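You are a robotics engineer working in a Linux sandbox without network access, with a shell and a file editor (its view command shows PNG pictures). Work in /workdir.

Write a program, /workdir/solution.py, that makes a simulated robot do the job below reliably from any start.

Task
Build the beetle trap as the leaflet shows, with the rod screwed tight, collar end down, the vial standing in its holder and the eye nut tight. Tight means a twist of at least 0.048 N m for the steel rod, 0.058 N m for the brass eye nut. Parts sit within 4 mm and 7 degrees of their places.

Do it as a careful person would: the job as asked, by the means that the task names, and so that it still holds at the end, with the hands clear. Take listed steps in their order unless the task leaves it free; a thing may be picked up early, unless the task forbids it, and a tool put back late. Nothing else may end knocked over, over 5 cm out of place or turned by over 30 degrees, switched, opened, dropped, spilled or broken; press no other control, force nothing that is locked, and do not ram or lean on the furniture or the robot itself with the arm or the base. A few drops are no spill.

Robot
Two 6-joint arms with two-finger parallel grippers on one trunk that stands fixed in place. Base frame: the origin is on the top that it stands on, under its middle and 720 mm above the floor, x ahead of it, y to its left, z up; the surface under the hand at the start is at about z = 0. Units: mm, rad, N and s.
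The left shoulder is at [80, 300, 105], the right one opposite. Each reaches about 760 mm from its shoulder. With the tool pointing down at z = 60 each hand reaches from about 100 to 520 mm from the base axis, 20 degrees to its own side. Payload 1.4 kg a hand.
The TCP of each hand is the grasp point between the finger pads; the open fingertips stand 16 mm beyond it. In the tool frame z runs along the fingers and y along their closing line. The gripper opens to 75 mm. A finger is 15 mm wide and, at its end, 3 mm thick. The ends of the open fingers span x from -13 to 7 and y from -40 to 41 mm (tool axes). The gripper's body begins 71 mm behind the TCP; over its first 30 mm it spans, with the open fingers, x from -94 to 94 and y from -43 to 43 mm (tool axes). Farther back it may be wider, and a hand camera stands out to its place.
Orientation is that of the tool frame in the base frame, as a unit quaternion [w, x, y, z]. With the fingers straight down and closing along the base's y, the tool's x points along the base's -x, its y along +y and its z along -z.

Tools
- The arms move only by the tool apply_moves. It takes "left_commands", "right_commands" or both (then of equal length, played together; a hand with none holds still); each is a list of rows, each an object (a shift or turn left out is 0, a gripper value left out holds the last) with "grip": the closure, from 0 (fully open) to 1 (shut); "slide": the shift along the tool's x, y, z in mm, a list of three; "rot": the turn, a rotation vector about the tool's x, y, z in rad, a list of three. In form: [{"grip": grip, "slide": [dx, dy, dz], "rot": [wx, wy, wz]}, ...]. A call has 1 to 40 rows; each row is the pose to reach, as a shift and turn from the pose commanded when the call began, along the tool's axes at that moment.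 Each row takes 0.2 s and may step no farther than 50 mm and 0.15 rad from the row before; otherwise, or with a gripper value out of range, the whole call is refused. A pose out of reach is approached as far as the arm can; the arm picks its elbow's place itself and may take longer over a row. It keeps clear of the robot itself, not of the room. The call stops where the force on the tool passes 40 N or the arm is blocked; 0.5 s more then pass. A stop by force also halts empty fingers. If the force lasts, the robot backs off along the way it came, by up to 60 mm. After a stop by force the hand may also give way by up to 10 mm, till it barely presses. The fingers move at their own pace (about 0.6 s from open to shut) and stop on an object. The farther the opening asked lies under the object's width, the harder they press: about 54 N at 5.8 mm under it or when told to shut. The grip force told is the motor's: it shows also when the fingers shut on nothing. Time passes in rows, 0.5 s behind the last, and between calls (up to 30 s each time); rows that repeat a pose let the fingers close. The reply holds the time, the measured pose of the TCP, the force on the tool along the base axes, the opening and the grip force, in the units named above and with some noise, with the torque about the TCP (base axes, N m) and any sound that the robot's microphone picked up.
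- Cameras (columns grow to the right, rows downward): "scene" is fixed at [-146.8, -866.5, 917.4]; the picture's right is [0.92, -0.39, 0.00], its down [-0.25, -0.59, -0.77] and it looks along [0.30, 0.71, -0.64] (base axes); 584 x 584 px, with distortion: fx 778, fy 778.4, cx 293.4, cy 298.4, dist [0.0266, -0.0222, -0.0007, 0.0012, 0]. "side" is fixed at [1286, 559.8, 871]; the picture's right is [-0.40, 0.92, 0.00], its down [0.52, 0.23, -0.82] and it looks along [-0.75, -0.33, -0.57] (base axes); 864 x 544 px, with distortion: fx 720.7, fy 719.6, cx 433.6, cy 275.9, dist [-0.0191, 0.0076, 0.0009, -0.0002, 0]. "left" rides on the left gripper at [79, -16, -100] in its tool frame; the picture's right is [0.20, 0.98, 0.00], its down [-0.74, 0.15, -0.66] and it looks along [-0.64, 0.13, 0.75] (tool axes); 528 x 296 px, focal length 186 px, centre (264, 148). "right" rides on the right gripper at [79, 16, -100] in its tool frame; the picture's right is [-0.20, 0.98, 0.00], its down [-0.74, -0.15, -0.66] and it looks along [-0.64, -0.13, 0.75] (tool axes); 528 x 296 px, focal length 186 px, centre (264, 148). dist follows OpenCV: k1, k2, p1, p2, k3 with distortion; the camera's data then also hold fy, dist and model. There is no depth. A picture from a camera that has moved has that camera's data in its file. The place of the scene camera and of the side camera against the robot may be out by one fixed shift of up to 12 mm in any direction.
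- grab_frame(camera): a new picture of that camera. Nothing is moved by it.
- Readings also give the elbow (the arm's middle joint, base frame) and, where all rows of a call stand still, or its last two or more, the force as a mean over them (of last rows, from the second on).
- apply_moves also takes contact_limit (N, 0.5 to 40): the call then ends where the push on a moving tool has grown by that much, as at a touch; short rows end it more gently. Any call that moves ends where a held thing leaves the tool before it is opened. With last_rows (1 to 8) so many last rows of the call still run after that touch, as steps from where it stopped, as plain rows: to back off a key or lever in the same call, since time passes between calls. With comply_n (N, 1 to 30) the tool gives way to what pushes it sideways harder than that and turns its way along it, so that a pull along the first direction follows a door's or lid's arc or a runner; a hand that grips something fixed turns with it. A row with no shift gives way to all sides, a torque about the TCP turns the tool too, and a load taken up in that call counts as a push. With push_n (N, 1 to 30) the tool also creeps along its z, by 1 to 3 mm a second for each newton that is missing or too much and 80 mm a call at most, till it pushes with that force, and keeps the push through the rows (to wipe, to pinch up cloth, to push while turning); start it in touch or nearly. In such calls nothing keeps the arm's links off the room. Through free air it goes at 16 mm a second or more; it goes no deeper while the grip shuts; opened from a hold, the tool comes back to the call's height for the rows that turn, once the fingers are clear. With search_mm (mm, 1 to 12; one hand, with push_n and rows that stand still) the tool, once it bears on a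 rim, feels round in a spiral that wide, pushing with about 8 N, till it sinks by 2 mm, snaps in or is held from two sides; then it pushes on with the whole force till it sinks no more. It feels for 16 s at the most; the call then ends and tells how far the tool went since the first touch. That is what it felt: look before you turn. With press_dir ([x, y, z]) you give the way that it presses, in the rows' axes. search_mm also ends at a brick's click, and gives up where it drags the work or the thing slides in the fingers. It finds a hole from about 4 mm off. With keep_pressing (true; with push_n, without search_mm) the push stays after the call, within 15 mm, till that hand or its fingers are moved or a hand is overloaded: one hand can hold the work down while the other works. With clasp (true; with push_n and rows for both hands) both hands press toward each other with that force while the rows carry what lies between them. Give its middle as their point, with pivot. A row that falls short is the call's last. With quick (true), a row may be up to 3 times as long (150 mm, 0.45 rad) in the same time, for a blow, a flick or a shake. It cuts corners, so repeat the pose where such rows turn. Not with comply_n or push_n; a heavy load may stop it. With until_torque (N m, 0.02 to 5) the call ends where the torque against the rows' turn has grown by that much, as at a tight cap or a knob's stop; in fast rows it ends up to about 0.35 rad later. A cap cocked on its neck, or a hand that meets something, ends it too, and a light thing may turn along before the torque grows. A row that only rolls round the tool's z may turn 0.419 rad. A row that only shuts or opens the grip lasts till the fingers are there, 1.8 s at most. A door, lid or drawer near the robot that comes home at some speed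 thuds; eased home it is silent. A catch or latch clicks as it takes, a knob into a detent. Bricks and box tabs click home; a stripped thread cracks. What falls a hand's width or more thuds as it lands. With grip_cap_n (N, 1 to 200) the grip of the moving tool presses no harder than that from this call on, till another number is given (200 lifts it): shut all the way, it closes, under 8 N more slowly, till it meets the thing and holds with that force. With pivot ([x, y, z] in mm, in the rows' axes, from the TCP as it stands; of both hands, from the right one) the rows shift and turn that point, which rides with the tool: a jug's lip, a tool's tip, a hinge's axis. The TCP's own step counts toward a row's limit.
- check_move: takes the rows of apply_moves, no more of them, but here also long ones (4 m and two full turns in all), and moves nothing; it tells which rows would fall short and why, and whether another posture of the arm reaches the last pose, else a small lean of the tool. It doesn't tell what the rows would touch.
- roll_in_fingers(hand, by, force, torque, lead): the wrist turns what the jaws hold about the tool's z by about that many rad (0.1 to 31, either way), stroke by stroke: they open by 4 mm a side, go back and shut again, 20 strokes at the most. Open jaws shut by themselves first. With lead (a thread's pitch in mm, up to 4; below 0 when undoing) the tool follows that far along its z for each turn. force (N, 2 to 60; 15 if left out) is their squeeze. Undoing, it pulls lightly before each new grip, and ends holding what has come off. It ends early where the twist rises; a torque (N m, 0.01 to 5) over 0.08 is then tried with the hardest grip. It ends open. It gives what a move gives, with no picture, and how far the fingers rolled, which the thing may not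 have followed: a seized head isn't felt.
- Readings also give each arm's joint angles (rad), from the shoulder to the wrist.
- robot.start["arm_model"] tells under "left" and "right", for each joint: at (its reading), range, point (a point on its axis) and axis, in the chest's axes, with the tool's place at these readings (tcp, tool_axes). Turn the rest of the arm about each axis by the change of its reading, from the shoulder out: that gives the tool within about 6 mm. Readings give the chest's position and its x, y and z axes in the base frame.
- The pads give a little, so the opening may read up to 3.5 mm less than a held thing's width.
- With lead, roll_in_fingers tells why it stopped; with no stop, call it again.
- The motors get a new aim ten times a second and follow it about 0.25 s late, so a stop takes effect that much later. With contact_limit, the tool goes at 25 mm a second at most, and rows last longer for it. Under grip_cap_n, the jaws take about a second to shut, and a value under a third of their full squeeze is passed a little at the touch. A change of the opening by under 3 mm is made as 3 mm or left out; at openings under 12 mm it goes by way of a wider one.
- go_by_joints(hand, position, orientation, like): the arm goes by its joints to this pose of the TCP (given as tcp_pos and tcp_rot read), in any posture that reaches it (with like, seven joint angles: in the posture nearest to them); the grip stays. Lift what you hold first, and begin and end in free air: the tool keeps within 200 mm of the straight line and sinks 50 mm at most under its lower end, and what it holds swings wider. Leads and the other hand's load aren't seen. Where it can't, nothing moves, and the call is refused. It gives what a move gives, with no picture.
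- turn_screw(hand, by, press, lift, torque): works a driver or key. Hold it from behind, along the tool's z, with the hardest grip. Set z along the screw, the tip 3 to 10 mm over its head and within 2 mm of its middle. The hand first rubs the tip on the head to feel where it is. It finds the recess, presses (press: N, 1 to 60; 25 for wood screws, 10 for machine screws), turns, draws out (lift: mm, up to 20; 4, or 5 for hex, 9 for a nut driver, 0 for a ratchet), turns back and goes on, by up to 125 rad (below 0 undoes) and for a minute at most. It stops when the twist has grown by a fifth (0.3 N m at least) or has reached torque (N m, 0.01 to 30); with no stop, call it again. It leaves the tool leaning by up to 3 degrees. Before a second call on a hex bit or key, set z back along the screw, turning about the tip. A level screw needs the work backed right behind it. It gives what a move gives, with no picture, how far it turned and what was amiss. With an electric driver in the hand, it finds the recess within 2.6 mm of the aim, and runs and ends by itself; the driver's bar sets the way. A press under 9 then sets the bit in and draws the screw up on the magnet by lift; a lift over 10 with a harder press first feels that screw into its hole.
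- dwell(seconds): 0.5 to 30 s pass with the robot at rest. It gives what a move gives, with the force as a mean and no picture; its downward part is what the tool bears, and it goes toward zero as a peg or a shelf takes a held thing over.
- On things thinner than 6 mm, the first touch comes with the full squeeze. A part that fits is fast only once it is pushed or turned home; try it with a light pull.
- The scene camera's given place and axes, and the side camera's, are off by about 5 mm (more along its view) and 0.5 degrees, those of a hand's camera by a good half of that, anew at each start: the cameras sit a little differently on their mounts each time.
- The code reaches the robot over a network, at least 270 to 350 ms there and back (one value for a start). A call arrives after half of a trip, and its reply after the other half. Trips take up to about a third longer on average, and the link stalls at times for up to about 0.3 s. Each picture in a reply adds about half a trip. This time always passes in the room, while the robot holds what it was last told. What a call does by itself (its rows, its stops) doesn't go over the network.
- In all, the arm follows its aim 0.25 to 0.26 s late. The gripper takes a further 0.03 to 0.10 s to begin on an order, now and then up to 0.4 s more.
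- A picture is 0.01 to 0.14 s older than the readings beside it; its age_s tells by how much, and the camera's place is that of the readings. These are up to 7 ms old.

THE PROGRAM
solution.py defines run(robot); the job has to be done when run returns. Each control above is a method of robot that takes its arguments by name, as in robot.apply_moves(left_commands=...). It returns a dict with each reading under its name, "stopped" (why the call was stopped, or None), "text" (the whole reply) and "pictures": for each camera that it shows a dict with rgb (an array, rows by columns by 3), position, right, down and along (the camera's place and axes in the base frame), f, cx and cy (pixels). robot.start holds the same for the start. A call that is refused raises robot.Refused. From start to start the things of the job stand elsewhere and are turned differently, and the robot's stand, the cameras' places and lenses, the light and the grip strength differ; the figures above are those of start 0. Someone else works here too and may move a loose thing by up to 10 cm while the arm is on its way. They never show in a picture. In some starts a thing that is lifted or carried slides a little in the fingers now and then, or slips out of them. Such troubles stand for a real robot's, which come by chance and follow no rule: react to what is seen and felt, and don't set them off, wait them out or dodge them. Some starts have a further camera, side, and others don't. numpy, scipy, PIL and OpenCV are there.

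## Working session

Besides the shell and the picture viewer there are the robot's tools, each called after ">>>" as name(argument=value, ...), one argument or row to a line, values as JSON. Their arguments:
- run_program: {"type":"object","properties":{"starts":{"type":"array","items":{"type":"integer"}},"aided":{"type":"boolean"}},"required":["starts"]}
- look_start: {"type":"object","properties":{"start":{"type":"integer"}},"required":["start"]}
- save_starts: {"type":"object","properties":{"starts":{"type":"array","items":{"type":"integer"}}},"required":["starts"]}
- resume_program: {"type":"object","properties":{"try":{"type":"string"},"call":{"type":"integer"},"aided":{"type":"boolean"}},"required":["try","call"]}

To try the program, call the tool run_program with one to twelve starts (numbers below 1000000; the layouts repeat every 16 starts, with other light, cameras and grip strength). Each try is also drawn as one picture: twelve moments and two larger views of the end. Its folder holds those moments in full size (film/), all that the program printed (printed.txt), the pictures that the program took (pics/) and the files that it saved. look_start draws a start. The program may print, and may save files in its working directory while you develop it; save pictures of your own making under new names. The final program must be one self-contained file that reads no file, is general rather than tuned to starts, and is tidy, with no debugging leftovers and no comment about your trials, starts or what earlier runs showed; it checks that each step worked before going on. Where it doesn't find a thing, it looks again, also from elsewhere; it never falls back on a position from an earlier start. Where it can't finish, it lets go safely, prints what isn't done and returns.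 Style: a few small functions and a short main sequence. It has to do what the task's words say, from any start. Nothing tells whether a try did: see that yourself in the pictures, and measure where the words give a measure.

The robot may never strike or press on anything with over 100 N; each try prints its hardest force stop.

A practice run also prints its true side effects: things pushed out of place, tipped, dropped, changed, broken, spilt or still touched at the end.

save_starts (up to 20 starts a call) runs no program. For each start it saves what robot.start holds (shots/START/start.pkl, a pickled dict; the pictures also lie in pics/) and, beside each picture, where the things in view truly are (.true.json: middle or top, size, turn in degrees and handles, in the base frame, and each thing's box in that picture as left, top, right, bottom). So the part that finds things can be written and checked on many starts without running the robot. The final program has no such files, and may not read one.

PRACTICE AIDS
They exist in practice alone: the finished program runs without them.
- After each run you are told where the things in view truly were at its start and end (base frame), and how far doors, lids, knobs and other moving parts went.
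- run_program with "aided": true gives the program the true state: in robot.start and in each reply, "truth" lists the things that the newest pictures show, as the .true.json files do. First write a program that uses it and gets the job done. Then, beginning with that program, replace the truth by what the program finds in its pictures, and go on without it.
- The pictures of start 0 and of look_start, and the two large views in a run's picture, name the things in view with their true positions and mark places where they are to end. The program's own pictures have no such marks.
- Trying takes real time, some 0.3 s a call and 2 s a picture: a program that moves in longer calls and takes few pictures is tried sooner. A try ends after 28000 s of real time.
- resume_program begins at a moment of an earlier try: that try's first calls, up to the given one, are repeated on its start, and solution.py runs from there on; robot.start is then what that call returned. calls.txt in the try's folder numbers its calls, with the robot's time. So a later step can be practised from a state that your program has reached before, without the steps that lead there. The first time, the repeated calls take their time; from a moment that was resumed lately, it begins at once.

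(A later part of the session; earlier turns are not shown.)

```bash
cd /workdir; cat src/65_look.py src/70_hand.py src/80_build.py src/90_main.py
```

```text
# ---------------------------------------------------------------- looking round

SURVEY = [  # the left hand's bearing, reach, height, yaw, pitch, roll and opening
    (0, 270, 150, 0, 10, 0, 75), (0, 270, 150, 0, 10, -65, 75), (0, 240, 150, 0, 10, -118, 0),
    (-10, 350, 140, -10, 15, -45, 0), (-10, 350, 140, -10, 15, 50, 0),
    (-40, 280, 150, -40, 10, 115, 0), (-45, 280, 150, -45, 10, 60, 0),
    (-60, 230, 150, -60, 10, 0, 0), (-55, 240, 150, -55, 10, -70, 75),
    (-40, 400, 110, -40, 32, 0, 75), (-45, 360, 270, -45, 42, 0, 75),
    (-40, 380, 240, -85, 60, 0, 40), (-25, 400, 230, 10, 60, 0, 40), (0, 280, 230, 0, 32, 0, 75)]
KIT = {FUNNEL: 3, ROOF: 1, STRAINER: 1, CUP: 1, HOLDER: 1, SPACER: 3, VIAL: 1, NUT: 1}
STATIONS = lattice((X, 200, 200), (Y, 600, 200)) + 330 * X


def tour(arm):
    """Pictures of the table from poses that move every joint."""
    for azimuth, reach, height, yaw, pitch, roll, opening in SURVEY:
        azimuth, yaw, roll = np.array([azimuth, yaw, roll]) * arm.side * DEG
        pose = frame(arm.foot + reach * heading(azimuth) + height * Z, aim(yaw, pitch * DEG, roll))
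        arm.get_in_step()
        arm.play(arm.glide(arm.wanted, posture(arm.base, pose)), opening)
        yield arm.look()


def survey(table):
    """Calibrates the arms and enters what stands on the table."""
    views = [view for arm in table.arms[::-1] for view in tour(arm)]
    calibrate(table.arms, views)
    map_furniture(table, views)
    for shape, count in KIT.items():
        table.parts += [Part(shape, pose) for pose in find(table, shape, views, count)]
    near = at(max(table.boards, key=lambda board: board[1, 3]), -60 * Y)
    table.parts.append(Part(ROD, find_rod(views, near, 100, np.arange(-12, 13, 2) * DEG)[0]))
    note('SURVEYED', *[(p.shape.name, off(p.shape, p.pose)) for p in table.parts])  #D
    table.trap = locate(table, CUP)


def close_ups(table, target, size, *angles):
    """Pictures of a ball round a point, by the nearer arm that gets them."""
    for arm in table.arms_by(target, 350):
        park(arm.other)
        views = glimpses(arm, target, 100 + 1.4 * size, size, *angles)
        if views:
            return views
    return []


def inspect(table, part):
    """Measures a part's pose from close by. Tells whether it is there."""
    shape, middle = part.shape, part.middle
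    size = min(norm(shape.skin - shape.middle, axis=1).max(), 70)
    views = close_ups(table, middle, size, (-0.5, 0.8), (0.5, 0.95))
    if shape is ROD:
        pose, score = find_rod(views, middle, 12, bearing(part.pose[:, 2]) + np.arange(-4, 5) * DEG)
    else:
        pose, score = examine(table, shape, middle * FLAT, views, table.sights(part))
    note('inspect', shape.name, [v.arm.name for v in views], round(score, 2), getattr(examine, 'last', {}).get(score), 'off', off(shape, pose)); keep('inspect', v=views, items=[(shape, pose)])  #D
    if score > SURE:
        part.pose = pose
    return score > SURE


def candidates(table, shape):
    """Parts that may be of a kind: the one on record, then what a look round the table shows."""
    known = [part for part in table.parts if part.shape is shape][:1]
    near = known[0].middle * FLAT if known else STATIONS.mean(0)
    yield from known
    for place in [near, *sorted(STATIONS, key=lambda station: norm(station - near))]:
        views = close_ups(table, place, 80, (-0.4, 0.9), (0.4, 1.0))
        note('searching', shape.name, place, len(views)); keep('search', v=views)  #D
        if views and shape is ROD:
            pose, score = find_rod(views, place, 110, np.arange(0, 180, 2) * DEG)
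            poses = [pose] if score > LIKELY else []
        else:
            poses = find(table, shape, views, 2) if views else []
        for pose in poses:
            table.parts.insert(0, Part(shape, pose))
            yield table.parts[0]


def locate(table, shape):
    """A part of a kind, just seen from close by."""
    for part in candidates(table, shape):
        if inspect(table, part):
            return part
        table.parts.remove(part)
    raise Trouble(f"the {shape.name} is nowhere to be seen")
# ---------------------------------------------------------------- taking and putting down

PINCH = np.array([-1.0, 0, 8])
GRIPS = {  # where along its axis a part is pinched, its width there, and the hand's best pitch
    ROD: (135, 7, 75), STRAINER: (14.5, 17, 40), SPACER: (13.5, 19, 40), FUNNEL: (26, 16, 45),
    HOLDER: (31, 16, 45), VIAL: (27, 15, 45), ROOF: (20.5, 23, 45), NUT: (10, 24, 60)}
SPARE, HOVER = 16, 42


def pinching(point, axes):
    return frame(point - axes[:3, :3] @ PINCH, axes)


def fingers(arm):
    return [(FINGER, arm.pose @ frame(sign * Y * (arm.opening / 2 + 2.5))) for sign in (1, -1)]


def stretch(arm, pose, lift):
    """How hard it is on the arm's joints to come down to a pose."""
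    postures = [posture(arm.base, shifted(pose, height * Z)) for height in (0, lift)]
    return sum(300 * short(arm.leeway(q), 0.04) + abs(q[4:]).sum() / 4 for q in postures)


def crowding(room, pose):
    """How much the arm lacks room at a pose; 10 is a touch."""
    balls = arm_balls(room.arm, posture(room.arm.base, pose), room.opening)[:-5]
    return 10 * short((room.gaps(balls) / np.clip(balls[:, 3] - 1, 2, 12)).min(), 1)


def grasps(table, part, pitches, skews):
    """Poses of the hand that pinch a part from above, each with what speaks against it."""
    height, width, best_pitch = GRIPS[part.shape]
    tips = [[x, sign * (width + SPARE) / 2, z] for x, z in ((5, 16.5), (-6, 15)) for sign in (1, -1)]
    for pitch, skew, spin in itertools.product(pitches, skews, range(0, 360, 15)):
        axes = turn(Z * (bearing(part.pose[2]) + spin * DEG)) @ turn(X * skew * DEG)
        pose = part.pose @ pinching(height * Z, axes @ aim(0, pitch * DEG))
        if pose[2, 2] < -0.5 and abs(pose[2, 1]) < 0.35:
            lift = short((at(pose, tips)[:, 2] - table.ground(at(pose, tips))).min(), 2)
            yield shifted(pose, lift * Z), (np.log1p(abs(pitch - best_pitch) / 10) + (lift / 3) ** 2
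                                            + 3 * abs(pose[2, 1]) + abs(skew) / 12)


def handiest(arm, hold, ends):
    """The easiest pose of the hand that brings a part to one of some poses, and its cost."""
    poses = [(end @ inv(hold), cost) for end, cost in ends]
    return min(((pose, cost + stretch(arm, pose, 20)) for pose, cost in poses), key=merit)


def plan(arm, part, ends, limit, *angles):
    """The grasps from which the arm can bring a part to one of some poses, the easiest first."""
    height, width, _ = GRIPS[part.shape]
    room, plans = Room(arm, [part], width + SPARE), []
    room.balls = np.r_[room.balls, part.balls[norm(part.shape.balls[:, :3] - height * Z, axis=1) > 36]]
    for grasp, cost in grasps(arm.table, part, *angles):
        cost += stretch(arm, grasp, HOVER)
        cost += crowding(room, grasp) if cost < limit else 0
        if cost < limit:
            end, more = handiest(arm, inv(grasp) @ part.pose, ends)
            plans.append((grasp, cost + more + (crowding(room, end) if more < limit else 0)))
    return sorted((pair for pair in plans if pair[1] < limit), key=merit)


def choose(table, part, ends, limit, pitches, skews=(0,)):
    """The arm and the grasp for bringing a part to one of some poses, or None."""
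    plans = [((arm, grasp), cost) for arm in table.arms
             for grasp, cost in plan(arm, part, ends, limit, pitches, skews)]
    for (arm, grasp), cost in sorted(plans, key=merit)[:25]:
        if arm.allows([posture(arm.base, shifted(grasp, height * Z)) for height in (HOVER, -4)]):
            note('chosen', part.shape.name, arm.name, round(cost, 1), 'pitch', round(np.arctan2(-(inv(grasp) @ part.pose)[0, 2], -(inv(grasp) @ part.pose)[2, 2]) / DEG), 'q', (posture(arm.base, grasp) / DEG).round())  #D
            return arm, grasp
    return None


def take(arm, grasp, part):
    """Picks a part up, after a last look at it."""
    height, width, _ = GRIPS[part.shape]
    arm.grip(width + SPARE)
    travel(arm, shifted(grasp, HOVER * Z))
    view, others = arm.look(), arm.table.sights(part)
    pose, score = spot(view, part.shape, part.pose, others)
    note('last look', at(pose, height * Z) - at(part.pose, height * Z), np.array([score, coloured(part.shape, pose, [view], others)]), 'off', off(part.shape, pose)); keep('take', v=[view], items=[(part.shape, pose)])  #D
    if score < 0.3 or coloured(part.shape, pose, [view], others) < 0.2:
        raise Trouble(f"the {part.shape.name} has been moved")
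    grasp, part.pose = shifted(grasp, at(pose, height * Z) - at(part.pose, height * Z)), pose
    arm.settle(shifted(grasp, 16 * Z), PINCH, 2)
    arm.settle(grasp, PINCH, 1.2)
    arm.grip(0, 40 if part.shape is ROD else 22)
    note('gripped', arm.opening)  #D
    if abs(arm.opening - width) > 4:
        raise Trouble(f"the fingers missed the {part.shape.name}")
    arm.load, arm.hold = part, inv(arm.pose) @ part.pose
    arm.hold[1, 3] -= at(arm.hold, height * Z)[1]
    arm.move(shifted(grasp, HOVER * Z), 10)
    arm.lead[:] = 0


def withdraw(arm):
    """Draws the open hand back, or else up, from what it has let go of."""
    arm.lead[:] = 0
    for way in (-arm.goal[:3, 2], Z):
        poses = list(itertools.takewhile(lambda pose: arm.solve(pose) is not None,
                                         line(arm.goal, shifted(arm.goal, 70 * way), 12)))
        if poses and arm.follow(poses) and len(poses) > 4:
            return


def release(arm):
    arm.load = None
    arm.grip(arm.opening + SPARE)
    withdraw(arm)


def facing(foot, place, shape, axes=np.eye(3)):
    """Poses of a part at a place, the cheaper the more its socket or foot end faces an arm."""
    lying = axes[2, 2] < 0.7
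    axes = turn(-Z * bearing(axes[:, 2])) @ axes if lying else turn(Z * np.pi)
    return [(frame(place, turn(Z * (bearing(place - foot) + spin)) @ axes),
             4 * spin ** 2 * (lying or shape is HOLDER)) for spin in np.arange(-180, 180, 15) * DEG]


def resting_places(table, part):
    """For free, level places near the arm that suits the trap: the poses for a part to rest in."""
    foot = table.builder.foot
    places = CELLS[50:170:8, ::8].reshape(-1, 3)
    size = norm((part.shape.skin - part.shape.middle), axis=1).max() + 8
    others = np.concatenate([table.fixtures] + [o.balls for o in table.parts if o is not part])
    room = apart(np.c_[places, np.full(len(places), size)], others * [1, 1, 0, 1])
    level = np.ptp(table.ground(places[:, None] + circle(size, 0, 5)[0]), axis=1) == 0
    costs = (abs(norm(places - foot, axis=1) - 340) + norm(places - part.middle, axis=1) / 2
             - 3 * room.clip(0, 60) + np.where(level & (room > 15), 0, np.inf))
    while costs.min() < 400:
        place = places[costs.argmin()]
        costs[norm(places - place, axis=1) < 50] = np.inf
        yield [(table.rested(part.shape, pose @ frame(-part.shape.middle)), cost / 3)
               for pose, cost in facing(foot, place, part.shape, part.pose[:3, :3])]


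def put_down(arm, ends):
    pose = handiest(arm, arm.hold, ends)[0]
    travel(arm, shifted(pose, 20 * Z))
    arm.settle(shifted(pose, 4 * Z), PINCH, 2)
    arm.move(shifted(pose, -2 * Z), 2)
    arm.load.pose = pose @ arm.hold
    release(arm)


def bring_closer(table, part):
    """Sets a part down where it is easier to take."""
    for ends in resting_places(table, part):
        choice = choose(table, part, ends, 12, range(-150, 151, 10), range(-30, 31, 15))
        if choice:
            note('relay to', at(ends[0][0]))  #D
            take(*choice, part)
            put_down(choice[0], ends)
            return
    raise Trouble(f"no hand gets at the {part.shape.name}")


def fetch(table, shape, mouth):
    """Picks up a part so that it can be stood upright at a point of the trap. Returns the arm."""
    ends = facing(table.builder.foot, at(table.trap.pose, mouth), shape)
    for _ in range(3):
        part = locate(table, shape)
        for arm in table.arms:
            park(arm)
        choice = choose(table, part, ends, 6.5, range(70 if shape is ROD else 25, 111, 5))
        if choice:
            take(*choice, part)
            return choice[0], bearing(handiest(choice[0], choice[0].hold, ends)[0][:, 1]) - np.pi / 2
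        bring_closer(table, part)
    raise Trouble(f"the {shape.name} can't be brought to the trap")
# ---------------------------------------------------------------- putting together

BOSS, ROD_FOOT, ROD_END = 20 * Z, 9.3 * Z, 257.3 * Z
SOCKET_DEPTH, THREAD_DEPTH, THREAD_PITCH = 11.5, 7, 1.25
HALF_STROKE = 48 * DEG


def upright(hold, place, yaw):
    """The hand's pose that stands a held part upright at a place, the fingers heading along yaw."""
    return frame(place, turn(Z * (yaw + np.pi / 2 - bearing(hold[1])))) @ inv(hold)


def anchor(trap, views, point, extent, others=(), reach=7):
    """Moves the trap to where the pictures show it round a point, and them to agree with that."""
    detail, place = trap.shape.around(point, extent), at(trap.pose, point)
    seen = [spot(view, detail, trap.pose, others, reach) for view in views]
    ways = [at(pose, point) - place for pose, _ in seen]
    sights = [unit(place - at(view.pose)) for view in views]
    across = [np.eye(3) - np.outer(sight, sight) for sight in sights]
    shift = np.linalg.solve(sum(across) + 0.03 * np.eye(3), sum(map(np.dot, across, ways)))
    trap.pose = shifted(trap.pose, shift)
    for view, flatten, way in zip(views, across, ways):
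        view.shift(flatten @ (shift - way))
    note('  anchor', shift, 'scores', np.array([s for _, s in seen]), 'rest', np.array([norm(a @ (shift - w)) for a, w in zip(across, ways)]), 'off', off(CUP, trap.pose)); keep('anchor', v=views, items=[(detail, trap.pose)], others=others)  #D
    if not views or min(score for _, score in seen) < 0.2:
        raise Trouble("the trap is not where it was")


def gauge(arm, views, mouth, extent):
    """Measures how the held part stands to the trap. Tells by how much its foot was misjudged."""
    trap, shape, held = arm.table.trap, arm.load.shape, arm.pose @ arm.hold
    anchor(trap, views, mouth, extent, [(shape, held), *fingers(arm)])
    others = [(trap.shape, trap.pose), *fingers(arm)]
    x, y, z = arm.pose[:3, :3].T
    shifts = lattice((x, 8, 0.8), (y, 3.2, 0.8), (z, 8, 0.8))
    spins = range(0, 60, 15) if shape is ROD else [0]
    tilts = np.arange(-3, 4) * (1 if shape is ROD else 5) * DEG
    trials = [sweep(shape, swung(held, y * tilt, at(arm.pose, PINCH))
                    @ frame(ORIGIN, turn(Z * spin * DEG)), views, shifts, others)
              for tilt in tilts for spin in spins]
    slant = 0.015 if shape is ROD else 0.05
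    pose, score = best(fit(shape, pose, views, [2, 2, 2, slant, slant, 0.15], others)
                       for pose, _ in sorted(trials, key=merit)[-3:])
    note('  gauge', shape.name, round(score, 2), gap(held, pose) / [1, 1, 1, DEG, DEG, DEG], 'off', off(shape, pose)); keep('gauge', v=views, items=[(shape, pose), others[0]], others=others[1:])  #D
    arm.hold = inv(arm.pose) @ pose
    return norm(at(pose) - at(held)) + 30 * norm(pose[:3, 2] - held[:3, 2])


def watch(arm, mouth, yaw, first):
    """Two pictures, from two sides, of the gap between a held part and the trap."""
    target = at(arm.table.trap.pose, mouth)
    if arm.load.shape is ROD:
        return glimpses(arm.other, target + 10 * Z, 130, 22, (-0.7, 0.7), (0.7, 0.7))
    if not first:
        return [arm.look(), arm.other.look()]
    side = wrapped(yaw + arm.side * 70 * DEG - bearing(target - arm.other.foot))
    return glimpses(arm.other, target, 130, 30, (side, 0.1)) + [arm.look()]


def insert(arm, yaw, mouth, extent, depth):
    """Lines the held part up over a point of the trap and lowers it in by a depth."""
    def over(height):
        return upright(arm.hold, at(arm.table.trap.pose, mouth + height * Z), yaw)

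    def sunk():
        note('  sunk', at(arm.pose @ arm.hold) - at(arm.table.trap.pose, mouth), arm.force)  #D
        return (at(arm.table.trap.pose, mouth) - at(arm.pose @ arm.hold))[2] > 0.6 * depth

    travel(arm, over(55 if arm.load.shape is ROD else 20))
    for attempt in range(5):
        for look, height in enumerate((12, 5, 5, 5)[min(attempt, 1):]):
            arm.settle(over(height), at(arm.hold), 1.5)
            views = watch(arm, mouth, yaw, attempt + look == 0)
            if len(views) < 2:
                raise Trouble("the other hand gets no view of the work")
            if gauge(arm, views, mouth, extent) < 2 and height < 12:
                break
        arm.settle(over(2.5), at(arm.hold), 0.6, 10)
        arm.move(over(-depth), 1.5)
        for push in (0, 1, 2, 3):
            if push:
                arm.follow([over(-depth)], push)
            if sunk():
                return
        arm.follow([over(-depth), over(0), over(6)])
    raise Trouble(f"the {arm.load.shape.name} doesn't go on")


def lower(arm, yaw, seat):
    """Takes a threaded part down the rod to its seat, or as far as the hand can go along."""
    trap = arm.table.trap
    room, poses = Room(arm), [upright(arm.hold, at(arm.pose @ arm.hold), yaw)]
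    start = at(inv(trap.pose) @ arm.pose @ arm.hold)[2] - seat[2]
    for height in np.arange(0, start, 4)[::-1]:
        pose = upright(arm.hold, at(trap.pose, seat + height * Z), yaw)
        joints = arm.solve(pose, 0.02)
        if joints is None:
            break
        balls = arm_balls(arm, joints, arm.opening)[:-5]
        if room.gaps(balls[balls[:, 3] > 15]).min() < 6:
            break
        poses.append(pose)
    arm.follow(poses[1:] or poses)
    note('lowered', at(inv(trap.pose) @ arm.pose @ arm.hold) - seat, arm.force)  #D


def standing(table, part, seat):
    """Looks at a part that has been put on. Tells how far above its seat it stands."""
    trap, shape = table.trap, part.shape
    rise = 0.8 if seat[2] < 50 else 0.5
    views = close_ups(table, at(trap.pose, seat + 12 * Z), 40, (0, rise))
    local = frame(seat, turn(Z * bearing(part.pose[:, 0])))
    anchor(trap, views, seat, 75, [(shape, trap.pose @ local)], 9)
    others, spins = [(trap.shape, trap.pose)], range(-60, 61, 6) if shape is HOLDER else [0]
    pose = best(sweep(shape, trap.pose @ local @ frame(ORIGIN, turn(Z * spin * DEG)), views,
                      lattice((Z, 12, 0.6), (X, 1, 1), (Y, 1, 1)) + 6 * Z, others) for spin in spins)[0]
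    part.pose, score = fit(shape, pose, views, [0.5, 0.5, 2, 0.02, 0.02, 0.1], others)
    note('standing', shape.name, at(inv(trap.pose) @ part.pose) - seat, np.array([score, coloured(shape, part.pose, views, others)]), 'off', off(shape, part.pose), off(shape, frame(at(trap.pose) * FLAT) @ local)); keep('standing', v=views, items=[(shape, part.pose), others[0]])  #D
    if coloured(shape, part.pose, views, others) < 0.25:
        raise Trouble(f"the {shape.name} is not to be seen in its place")
    return at(inv(trap.pose) @ part.pose)[2] - seat[2]


def absorb(table, part, seat):
    """From now on the part counts as a piece of the trap."""
    local = frame(seat, turn(Z * bearing(part.pose[:, 0])))
    table.parts.remove(part)
    table.trap.shape = table.trap.shape.joined(part.shape, local)
    table.seats[part.shape] = local


def finish(arm, seat):
    part = arm.load
    release(arm)
    part.pose = shifted(arm.pose @ arm.hold, at(arm.table.trap.pose, seat) - at(arm.pose @ arm.hold))
    if abs(standing(arm.table, part, seat)) > 4:
        print(f"The {part.shape.name} may not be quite down in its place.")
    absorb(arm.table, part, seat)


def stack(table, shape, level):
    arm, yaw = fetch(table, shape, ROD_END)
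    insert(arm, yaw, ROD_END, 42, 14)
    lower(arm, yaw, level * Z)
    finish(arm, level * Z)


def stand_vial(table):
    seat = at(table.seats[HOLDER] @ SOCKET)
    arm, yaw = fetch(table, VIAL, seat + SOCKET_DEPTH * Z)
    insert(arm, yaw, seat + SOCKET_DEPTH * Z, 24, SOCKET_DEPTH)
    finish(arm, seat)


def set_rod(table):
    """Stands the rod in the cup's boss, collar end down, and starts its thread."""
    arm, yaw = fetch(table, ROD, BOSS)
    insert(arm, yaw + 0.3, BOSS, 60, THREAD_DEPTH)
    foot = at(arm.pose @ arm.hold)
    arm.follow([upright(arm.hold, foot, yaw + angle) for angle in np.arange(0.3, -0.7, -0.1)])
    absorb(table, arm.load, ROD_FOOT)
    release(arm)


def set_nut(table, level):
    arm, yaw = fetch(table, NUT, ROD_END)
    insert(arm, yaw, ROD_END, 42, THREAD_DEPTH)
    arm.follow([upright(arm.hold, at(arm.pose @ arm.hold), yaw)])
    absorb(table, arm.load, level * Z)
    release(arm)


def stroke(arm, poses, width, force, push):
    """The open hand turns back round the trap's axis, grips, turns forward and opens."""
    arm.follow(line(arm.goal, poses[-1])[:-1] + poses[::-1])
    arm.settle(poses[0], within=1.5, tries=2)
    arm.grip(0, force)
    held = abs(arm.opening - width) < 4
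    if held:
        arm.follow(poses[:1], push / 2)
        arm.follow(poses, push)
        note('  stroke', arm.opening, arm.reply[arm.name + '_wrist_torque'][2], arm.force, at(arm.pose) - at(poses[-1]))  #D
        arm.follow(poses[-1:])
    arm.grip(width + SPARE)
    if not held:
        raise Trouble("the fingers missed their hold")


def tighten(table, height, width, force):
    """Screws the rod or the nut home, stroke by stroke."""
    arm, trap = table.builder, table.trap
    ahead = bearing(at(trap.pose) - arm.foot)
    poses = [frame(at(trap.pose, height * Z), aim(ahead + angle, 72 * DEG)) @ frame(-4 * Z)
             for angle in np.linspace(HALF_STROKE, -HALF_STROKE, 14)]
    poses = [pose for pose in poses if arm.solve(pose, 0.04) is not None]
    park(arm.other)
    arm.grip(width + SPARE)
    travel(arm, poses[-1] @ frame(-55 * Z))
    for n in range(16):
        stroke(arm, poses, width, force, 3)
        spy(table)  #D
    withdraw(arm)
# ---------------------------------------------------------------- the job

STEPS = [("stand the rod in the cup", set_rod), ("screw the rod tight", tighten, 125, 7, 200),
         ("put on the strainer", stack, STRAINER, 25.3),
         ("put on the first spacer", stack, SPACER, 40.5),
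         ("put on the first funnel", stack, FUNNEL, 56.5),
         ("put on the second spacer", stack, SPACER, 88.5),
         ("put on the second funnel", stack, FUNNEL, 104.5),
         ("put on the third spacer", stack, SPACER, 136.5),
         ("put on the third funnel", stack, FUNNEL, 152.5),
         ("put on the holder", stack, HOLDER, 184.5), ("stand the vial in the holder", stand_vial),
         ("put on the roof", stack, ROOF, 222.5), ("put on the eye nut", set_nut, 244.5),
         ("screw the eye nut tight", tighten, 257, 24, 22)]


def run(robot):
    table, todo = Table(robot), list(STEPS)
    table, todo = restore(robot, table, todo)  #D
    if not table.trap:  #D
        survey(table)
    while todo:
        name, step, *arguments = todo[0]
        checkpoint(table, todo)  #D
        step(table, *arguments)
        todo.pop(0)
    for arm in table.arms:
        park(arm)
```

```bash
cd /workdir; cat dev/hook.py dev/dv.py dev/sub.py dev/tr.py
```

```text
# ---- development wrapper
import pickle as _pk, time as _tm, traceback as _tb, io as _io
np.set_printoptions(precision=2, suppress=True, linewidth=200)
_out = open('out.txt', 'w') if __name__ not in ('offline', 'dv') else None
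_LOG, _KEEP, _TRUTH = [], [], {}
_NAMED = {k: v for k, v in list(globals().items()) if isinstance(v, Shape)}
_CLASSES = {c.__name__: c for c in (Shape, Lathe, Torus, Prism, Part, Table, Arm, View)}
def note(*a): print(f'[{len(_LOG)}]', *a, file=_out, flush=True)
class _P(_pk.Pickler):
    def persistent_id(s, o):
        if isinstance(o, Shape): return next((k for k, v in _NAMED.items() if v is o), None)
        if isinstance(o, type) and o in _CLASSES.values(): return o.__name__
        if isinstance(o, _Proxy): return 'robot'
def _dumps(o): f = _io.BytesIO(); _P(f).dump(o); return f.getvalue()
def _loads(b, robot=None):
    class U(_pk.Unpickler):
        def persistent_load(s, k): return robot if k == 'robot' else {**_NAMED, **_CLASSES}[k]
    return U(_io.BytesIO(b)).load()
def _slim(v):
    w = View.__new__(View); w.__dict__.update({k: x for k, x in v.__dict__.items() if k in ('rgb', 'pose', 'tool', 'joints', 'opening', 'side', 'focal', 'centre')}); return w
def keep(tag, **k):
    if 'v' in k: k['v'] = [_slim(v) for v in k['v']]
    _KEEP.append((len(_LOG), tag, _dumps(dict(k, truth=dict(_TRUTH)))))
def _learn(d):
    T = d.get('truth') or []
    for n in {t['name'] for t in T}: _TRUTH[n] = [t for t in T if t['name'] == n]
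def truth(name): return [t for n, T in _TRUTH.items() if n.endswith(name) for t in T]
def tshow(name): return [(t['centre'], t.get('yaw'), t.get('tilt')) for t in truth(name)]
def off(shape, pose):
    m = at(pose, shape.middle); T = truth(shape.name)
    if not T: return '-'
    t = min(T, key=lambda t: norm(m - t['centre']))
    return ','.join(f'{x:.1f}' for x in m - t['centre']) + f' t{norm(lean(pose[:3, 2])) / DEG:.0f}/{t["tilt"]}'
def spy(table):
    if _TRUTH and SPY:
        table.arms[0].robot.grab_frame(camera='scene'); note('   spy', *[tshow(k) for k in ('cup', 'rod', 'nut')])
def _save(robot): _pk.dump((robot.start, _LOG, _KEEP), open('log.pkl', 'wb'))
def checkpoint(table, todo):
    note('=====', len(STEPS) - len(todo), todo[0][0], 't', table.arms[0].reply['t'], 'cpu', round(_tm.process_time()))
    _KEEP.append((len(_LOG), 'checkpoint', _dumps(dict(table=table, left=len(todo)))))
    if len(STEPS) - len(todo) == STOP: raise SystemError('stop')
def restore(robot, table, todo):
    for n, tag, b in robot._keeps[::-1]:
        if tag == 'checkpoint' and n <= len(robot._old):
            c = _loads(b, robot); _LOG.extend(robot._old[:n])
            for _, _, d in _LOG: _learn(d)
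            return c['table'], todo[-c['left']:]
    return table, todo
class _Proxy:
    def __init__(s, r):
        s._r = r; s.start = r.start; s.Refused = r.Refused; s._old = s._keeps = []
        if REPLAY:
            s.start, s._old, s._keeps = _pk.load(open(f'/workdir/runs/{REPLAY[0]}/log.pkl', 'rb')); s._old = s._old[:REPLAY[1]]
        _learn(s.start)
    def _call(s, n, k):
        if len(_LOG) >= len(s._old): return getattr(s._r, n)(**k)
        m, _, d = s._old[len(_LOG)]
        assert m == n, ('replay differs', len(_LOG), m, n)
        if 'refused' in d: raise s.Refused(d['refused'])
        return d
    def __getattr__(s, n):
        def f(**k):
            try: d = s._call(n, k)
            except s.Refused as e:
                _LOG.append((n, k, {'refused': str(e)})); note('REFUSED', n, e); raise
            _LOG.append((n, k, d)); _learn(d)
            ex = {a: b for a, b in d.items() if b and not a.startswith(('left_', 'right_', 'chest', 'left joints', 'right joints')) and a not in ('text', 't', 'truth', 'pictures', 'taken') and 'mean' not in a}
            if ex and n != 'check_move': note('  reply', n, d.get('t'), ex)
            return d
        return f
_run = run
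def run(robot):
    t0 = _tm.time(); c0 = _tm.process_time()
    robot = _Proxy(robot)
    try: _run(robot)
    except SystemError: pass
    except Exception: note(_tb.format_exc()); raise
    finally:
        note('real', round(_tm.time() - t0), 'cpu', round(_tm.process_time() - c0)); _save(robot)
"""dev helpers: load sources offline, load logs"""
import glob,pickle,time,sys,os

def source(upto='99'):
    return ''.join(open(f).read()+'\n\n' for f in sorted(glob.glob('/workdir/src/*.py')) if os.path.basename(f)[:2]<=upto)
import numpy as np, cv2
np.set_printoptions(precision=2,suppress=True,linewidth=200)
for _f in sorted(glob.glob('/workdir/src/*.py')): exec(compile(open(_f).read(),_f,'exec'),globals())
REPLAY=None;STOP=99;SPY=0
exec(compile(open('/workdir/dev/hook.py').read(),'/workdir/dev/hook.py','exec'),globals())
learn=_learn;loads=_loads;TRUTH=_TRUTH
def note(*a): print(*a)
def keep(*a,**k): pass
def load(run): return pickle.load(open(glob.glob(f'/workdir/runs/{run}/log.pkl')[0],'rb'))
def sheet(ims,cols,fn='/workdir/pics/a.png',labels=None,scale=1):
    if scale!=1: ims=[cv2.resize(np.ascontiguousarray(i),None,fx=scale,fy=scale,interpolation=cv2.INTER_AREA if scale<1 else cv2.INTER_CUBIC) for i in ims]
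    h=max(i.shape[0] for i in ims);w=max(i.shape[1] for i in ims)
    W=np.zeros(((len(ims)+cols-1)//cols*h,cols*w,3),np.uint8)
    for k,i in enumerate(ims):
        i=np.ascontiguousarray(i).copy()
        if i.ndim==2:i=np.dstack([i]*3)
        if labels: cv2.putText(i,str(labels[k]),(3,14),0,.45,(0,0,0),3);cv2.putText(i,str(labels[k]),(3,14),0,.45,(255,255,0),1)
        W[k//cols*h:k//cols*h+i.shape[0],k%cols*w:k%cols*w+i.shape[1]]=i
    cv2.imwrite(fn,W[...,::-1])
def crop(im,uv,r,size=320):
    s=size/(2*r);M=np.array([[s,0,size/2-s*uv[0]],[0,s,size/2-s*uv[1]]])
    return cv2.warpAffine(im,M,(size,size),flags=cv2.INTER_CUBIC)
class Fake:
    class Refused(Exception): pass
    def __init__(s,start): s.start=start
def survey_of(run,n=None):
    start,L,K=load(run);arms=[Arm(Fake(start),h) for h in('left','right')];V=[]
    for i,(name,k,d) in enumerate(L):
        if name=='grab_frame' and k['camera'] in('left','right'):
            v=View(d['pictures'][k['camera']],arms[k['camera']=='right']);v.truth=d.get('truth');v.call=i;V.append(v)
            if len(V)==n:break
        elif 'left_tcp_pos' in d:
            for a in arms:a.read(d)
    return arms,V
KINDS={k.name:k for k in (CUP,ROD,STRAINER,SPACER,FUNNEL,HOLDER,VIAL,ROOF,NUT)}
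def tkind(t): return next((k for n,k in KINDS.items() if t['name'].endswith(n)),None)
def tpose(t):
    R=turn(Z*DEG*t['yaw'])@turn(X*DEG*t['tilt']*(-1 if tkind(t) is ROD else 1));return frame(np.array(t['centre'])-R@tkind(t).middle,R)
def draw(v,items,size=300,others=(),r=None,m=None,flip=True):
    uv=np.concatenate([v.pixels(sketch(k,p,v,others)[0]) for k,p in items])
    if not len(uv): return np.zeros((size,size,3),'u1')
    if m is None: m=(uv.max(0)+uv.min(0))/2
    r=r or np.ptp(uv,axis=0).max()/2+6;im=crop(v.rgb,m,r,size)
    im=(255*(im/255.)**.7).astype('u1')
    for q in (uv-m)*size/2/r+size/2: cv2.circle(im,(int(q[0]*8),int(q[1]*8)),7,(0,255,255),-1,cv2.LINE_AA,3)
    return im[::-1,::-1] if flip else im
def calibrated(run,n=28,fresh=False):
    arms,V=survey_of(run,n);fn=f'/tmp/cal_{run}.pkl'
    if fresh or not os.path.exists(fn):
        P=calibrate(arms,V);pickle.dump((P,[(a.offsets,a.mount,a.foot) for a in arms],[(v.tool,v.pose) for v in V],calibrate.state),open(fn,'wb'))
    P,A,W,calibrate.state=pickle.load(open(fn,'rb'))
    for a,x in zip(arms,A):a.offsets,a.mount,a.foot=x
    for a,x in zip(V,W):a.tool,a.pose=x;a.__dict__.pop('clear',None)
    return arms,V,P
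def thaw(o):
    if isinstance(o,dict):
        if '__view__' in o: v=View.__new__(View);v.__dict__.update(o['__view__']);return v
        return {k:thaw(v) for k,v in o.items()}
    if isinstance(o,list): return [thaw(v) for v in o]
    return o
def keeps(run,tags=None,first=0,last=99999): return [(n,t,loads(k) if isinstance(k,bytes) else thaw(k)) for n,t,k in load(run)[2] if (tags is None or t in tags.split(',')) and first<=n<=last]
def dims(make,a,groups,blurs=(2,1.5,1,1,.7,.7),pri=1.):
    """groups: list of [pose, views, doubt, others]; fits the dimensions a of make(a)"""
    from scipy.spatial import cKDTree
    a=np.array(a,float);a0=a.copy()
    for blur in blurs:
        S=make(a);H=np.eye(len(a))/pri**2;g=H@(a0-a);alt=[make(a+e*.1) for e in np.eye(len(a))]
        for G in groups:
            pose,V,doubt,oth=G;G[0]=pose=fit(S,pose,V,doubt,(blur,blur),oth)[0];A=[];B=[];D=[]
            for v in V:
                P,T,_=sketch(S,pose,v,oth)
                if not len(P):continue
                d,w,J=v.edges(P,T,blur);w=np.sqrt(w)[:,None];col=[];eye=at(inv(pose),at(v.pose))
                for s in [S]+alt:
                    Q,U=s.lines(eye,.3);Q=at(pose,Q);U=unit(U@pose[:3,:3].T);i=cKDTree(Q).query(P)[1];e=Q[i]-P;col.append(((e-U[i]*(e*U[i]).sum(1)[:,None])*J).sum(1))
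                A.append((np.array(col[1:])-col[0]).T/.1*w);B.append(np.c_[J,np.cross(P-at(pose,S.middle),J)]*w);D.append(d*w[:,0])
            A,B,D=map(np.concatenate,(A,B,D));K=A.T@B@inv(B.T@B+np.diag(np.array(doubt,float)**-2*.1));H=H+A.T@A-K@B.T@A;g=g+A.T@D-K@B.T@D
        a=a+np.linalg.solve(H,g)
    return a
ALL={k.name:k for k in globals().values() if isinstance(k,Shape)}
def shown(run,tags,first=0,last=9999,size=240,cols=6,r=None,both=False,only=None):
    I=[];lab=[]
    for n,t,k in keeps(run,tags,first,last):
        it=k['items'];oth=it+list(k.get('others',[]))
        if only and n not in only: continue
        for v in k['v']:
            sh,p=it[0];rod=sh is ROD and t=='gauge'
            m=v.pixels(at(p,sh.middle*(not rod)));rr=r or (45 if rod or sh.extent<999 else min(np.ptp(v.pixels(at(p,sh.skin)),axis=0).max()/2+22,200))
            if both:I+=[(255*(crop(v.rgb,m,rr,size)/255.)**.7).astype('u1')[::-1,::-1]];lab+=['']
            I+=[draw(v,it,size,oth,rr,m)];lab+=[f'{n} {t}']
    sheet(I,min(cols,len(I)),labels=lab)
def layout(s):
    import json
    T={}
    for f in sorted(glob.glob(f'/workdir/shots/{s}/pics/*.true.json')):
        j=json.load(open(f));j=j if isinstance(j,list) else next(v for v in j.values() if isinstance(v,list))
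        for t in j:T[t['name'],tuple(t['centre'])]=t
    return list(T.values())
def sub(fn,a,b):
    import glob
    fn=glob.glob(f'/workdir/src/{fn}*')[0] if fn[:2].isdigit() else fn
    s=open(fn).read();assert s.count(a)==1,(fn,a,s.count(a));open(fn,'w').write(s.replace(a,b))
def redef(fn,new):
    """replaces the top-level function or class of that name"""
    import glob,re
    fn=glob.glob(f'/workdir/src/{fn}*')[0];s=open(fn).read();new=new.strip('\n')+'\n';head=re.match(r'(def|class) \w+',new)[0]
    m=re.search(r'^'+head+r'\b.*?(?=\n\n^\S|\Z)',s,re.S|re.M);assert m,head
    open(fn,'w').write(s[:m.start()]+new+s[m.end():])
from dv import *
def trace_run(run):
    """yields (n, name, arm, cmd joints per row, motors, reply) for each moving call"""
    start,L,K=load(run);T=Table(Fake(start));arms=T.arms
    for n,(m,k,d) in enumerate(L,1):
        if 'left_tcp_pos' not in d or m=='check_move':continue
        for a in arms:
            a.read(d);h=a.name;rows=None
            if m=='go_by_joints' and k['hand']==h: w,x,y,z=k['orientation'];a.sent=frame(k['position'],Rotation.from_quat([x,y,z,w]).as_matrix());a.in_step=True
            elif h+'_commands' in k:
                P=[a.sent@frame(r.get('slide',ORIGIN),turn(r.get('rot',ORIGIN))) for r in k[h+'_commands']];a.sent=P[-1];rows=np.array([posture(frame(a.foot),p) for p in P])
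            if d['stopped']:a.sent=a.told;a.in_step=False
            yield n,m,a,rows,d
```

View /workdir/start0/pics/000_scene.png

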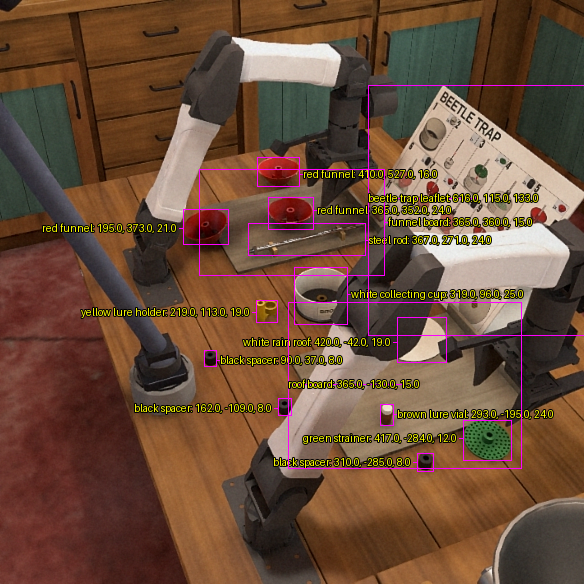

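```bash
cd /workdir; grep -v "cand\|board\|route\|vantage" runs/021_start1/out.txt | cut -c1-230 | head -150
```

```text
[58] leaflet [518.8   14.96   0.22]
[58] SURVEYED ('funnel', '-0.3,-0.1,2.4 t0/0') ('funnel', '0.3,-1.5,1.7 t1/0') ('funnel', '-0.8,-1.1,0.8 t15/14') ('roof', '-0.3,-0.3,0.2 t0/0') ('strainer', '0.4,0.6,0.5 t1/0') ('cup', '0.3,0.2,-0.1 t0/0') ('holder', '1.4,1.8,-0.
[63] inspect cup ['left', 'left'] 0.8 [0.5  0.87] off 1.0,-0.3,-1.4 t1/0
[63] ===== 0 stand the rod in the cup t 127.6 cpu 34
[67] inspect rod ['left', 'left'] 1.22 None off 1.7,-0.6,-0.9 t90/90
[69] chosen rod left 0.6 pitch 80 q [-18.  37. -10.  73.  -4. -18.]
[72] last look [ 1.27 -0.08 -0.1 ] [0.65 0.79] off 3.0,-0.6,-1.0 t90/90
[74] settled 1 [-1.72  0.6  -0.39] [ 0.18 -0.09  0.1 ] [ -3.5   14.75 -11.46   5.24  -8.51  -2.81]
[75] settled 0 [-0.68 -0.7   0.16] [ 0.06 -0.23 -0.17] [ -3.5   14.75 -11.46   5.24  -8.51  -2.81]
[76] gripped 6.8
[81] settled 2 [-1.27  0.07 -1.45] [-0.28 -0.07  0.1 ] [  2.74   1.04  -0.52 -20.81   2.13  -6.67]
[85]   anchor [-1.19  0.25  1.55] scores [0.62 0.59] rest [0.11 0.11] off -0.2,-0.0,0.2 t1/0
[85]   gauge rod 0.71 [-2.34 -1.15 -3.   -0.25  0.4  32.51] off 0.5,-0.0,0.8 t1/0
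[87] settled 1 [-0.63  0.48 -0.14] [ 0.04 -0.05 -0.11] [  3.34   1.31  -1.28 -22.02   0.88   2.05]
[91]   anchor [-1.42 -1.43  2.28] scores [0.53 0.59] rest [0.7  0.71] off -1.6,-1.5,2.4 t1/0
[91]   gauge rod 0.69 [-0.59 -1.35  1.23  0.4   0.18  0.54] off 0.2,-1.8,1.9 t0/0
[95] settled 3 [-0.37  0.99  0.05] [-0.18 -0.09 -0.12] [  2.79  -5.74 -11.42 -15.55  -3.47   0.1 ]
[99]   anchor [-0.62  1.6   0.21] scores [0.52 0.51] rest [0.17 0.15] off -2.2,0.1,2.7 t1/0
[99]   gauge rod 0.7 [-0.84  1.51  0.   -0.08 -0.18 -0.29] off -0.9,-0.2,2.6 t0/0
[110] settled 9 [-0.12  0.61 -0.17] [-0.09 -0.15  0.06] [  7.86  -3.01 -15.68 -13.01  -6.64  -0.77]
[111]   sunk [ 1.75 -2.53 -0.48] [0.3 1.7 0.6]
[112]   sunk [ 1.8  -2.59 -0.75] [ 0.3 -0.5  0.3]
[113]   sunk [ 1.67 -2.49 -1.07] [-0.2  1.4  2.7]
[114]   sunk [ 1.52 -2.27 -1.39] [ 0.5 -0.4  1.8]
[116] settled 0 [-0.2   1.15  0.72] [-0.18 -0.2  -0.02] [  7.86  -3.01 -15.68 -13.01  -6.64  -0.77]
[120]   anchor [ 0.19  0.42 -0.96] scores [0.52 0.5 ] rest [0.62 0.63] off -2.0,0.5,1.7 t1/0
[120]   gauge rod 0.7 [-0.45 -0.07 -0.47  0.2   0.53  0.53] off -0.1,-0.6,1.5 t1/0
[129] settled 8 [0.03 0.25 0.51] [-0.05  0.04 -0.15] [  4.11   2.79 -16.45 -16.26  -2.34   1.84]
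[130]   sunk [ 2.73 -3.53 -0.16] [-0.5  0.8  0.8]
[131]   sunk [ 2.36 -3.4  -0.03] [-0.1  3.2 -3.2]
[132]   sunk [ 2.29 -3.34 -0.72] [-0.6 -1.5  0.1]
[133]   sunk [ 2.11 -3.78 -1.05] [-2.5  6.   2.2]
[135] settled 0 [-0.17  0.7  -0.2 ] [-0.4  -0.01  0.02] [  4.11   2.79 -16.45 -16.26  -2.34   1.84]
[139]   anchor [ 1.53 -0.63 -0.79] scores [0.55 0.59] rest [0.31 0.32] off -0.5,-0.1,0.9 t1/0
[139]   gauge rod 0.73 [ 1.85  0.22 -0.61 -0.12 -0.22  0.3 ] off 0.2,-1.2,1.3 t0/1
[140] settled 0 [0.46 1.08 0.27] [-0.23  0.22  0.01] [  4.11   2.79 -16.45 -16.26  -2.34   1.84]
[144]   anchor [-1.18  0.18  1.05] scores [0.57 0.55] rest [0.47 0.46] off -1.7,0.1,2.0 t1/0
[144]   gauge rod 0.78 [-0.98  0.22  0.77 -0.27 -0.18 -0.69] off -0.8,0.2,2.4 t0/1
[151] settled 6 [-0.13  0.31 -0.6 ] [-0.04  0.03  0.05] [  1.28   2.57  -9.93 -19.03  -1.02  -7.37]
[152]   sunk [ 0.21 -0.34 -6.63] [ 0.   1.1 -0.2]
[155] ===== 1 screw the rod tight t 311.8 cpu 58
[161] settled 1 [0.22 1.35 0.15] [-0.05  0.19 -0.27] [-0.62  9.74 -7.32  2.78  4.62 -1.76]
[164]   stroke 6.4 0.18 [-6.3  0.1  1.6] [ 0.18 -0.37 -0.57]
[167]    spy [([358.0, 28.0, 25.0], 31.0, 0)] [([358.0, 28.0, 136.0], 86.0, 0)] [([486.0, -37.0, 9.0], 161.0, 107)]
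[169] settled 0 [-0.82  0.41 -0.56] [-0.22  0.16 -0.02] [-0.62  9.74 -7.32  2.78  4.62 -1.76]
[172]   stroke 6.8 0.06 [-3.6  0.3  1.9] [ 2.37  0.92 -1.18]
[175]    spy [([360.0, 30.0, 25.0], 26.0, 0)] [([360.0, 30.0, 136.0], -10.0, 0)] [([486.0, -37.0, 9.0], 161.0, 107)]
[178] settled 1 [-0.1   0.31 -0.02] [ 0.04  0.25 -0.02] [  0.13  11.59 -11.8    3.4    2.    -4.6 ]
[181]   stroke 6.4 0.1 [-4.7  1.5  0.8] [ 5.26  2.   -0.1 ]
[184]    spy [([365.0, 30.0, 25.0], 19.0, 0)] [([365.0, 30.0, 135.0], -104.0, 0)] [([486.0, -37.0, 9.0], 161.0, 107)]
[186] settled 0 [-0.3  -0.42 -0.56] [0.04 0.01 0.06] [  0.13  11.59 -11.8    3.4    2.    -4.6 ]
[189]   stroke 6.4 0.1 [-6.4  2.2  2.2] [ 8.02  2.4  -0.1 ]
[192]    spy [([372.0, 28.0, 25.0], 7.0, 0)] [([372.0, 28.0, 135.0], 163.0, 0)] [([486.0, -37.0, 9.0], 161.0, 107)]
[194] settled 0 [ 0.02 -0.47 -0.45] [ 0.09  0.01 -0.13] [  0.13  11.59 -11.8    3.4    2.    -4.6 ]
[196] Traceback (most recent call last):
  File "solution.py", line 1727, in run
    try: _run(robot)
         ~~~~^^^^^^^
  File "solution.py", line 1642, in run
    step(table, *arguments)
    ~~~~^^^^^^^^^^^^^^^^^^^
  File "solution.py", line 1614, in tighten
    stroke(arm, poses, width, force, 3)
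    ~~~~~~^^^^^^^^^^^^^^^^^^^^^^^^^^^^^
  File "solution.py", line 1600, in stroke
    raise Trouble("the fingers missed their hold")
<run_path>.Trouble: the fingers missed their hold

[196] real 309 cpu 58
```

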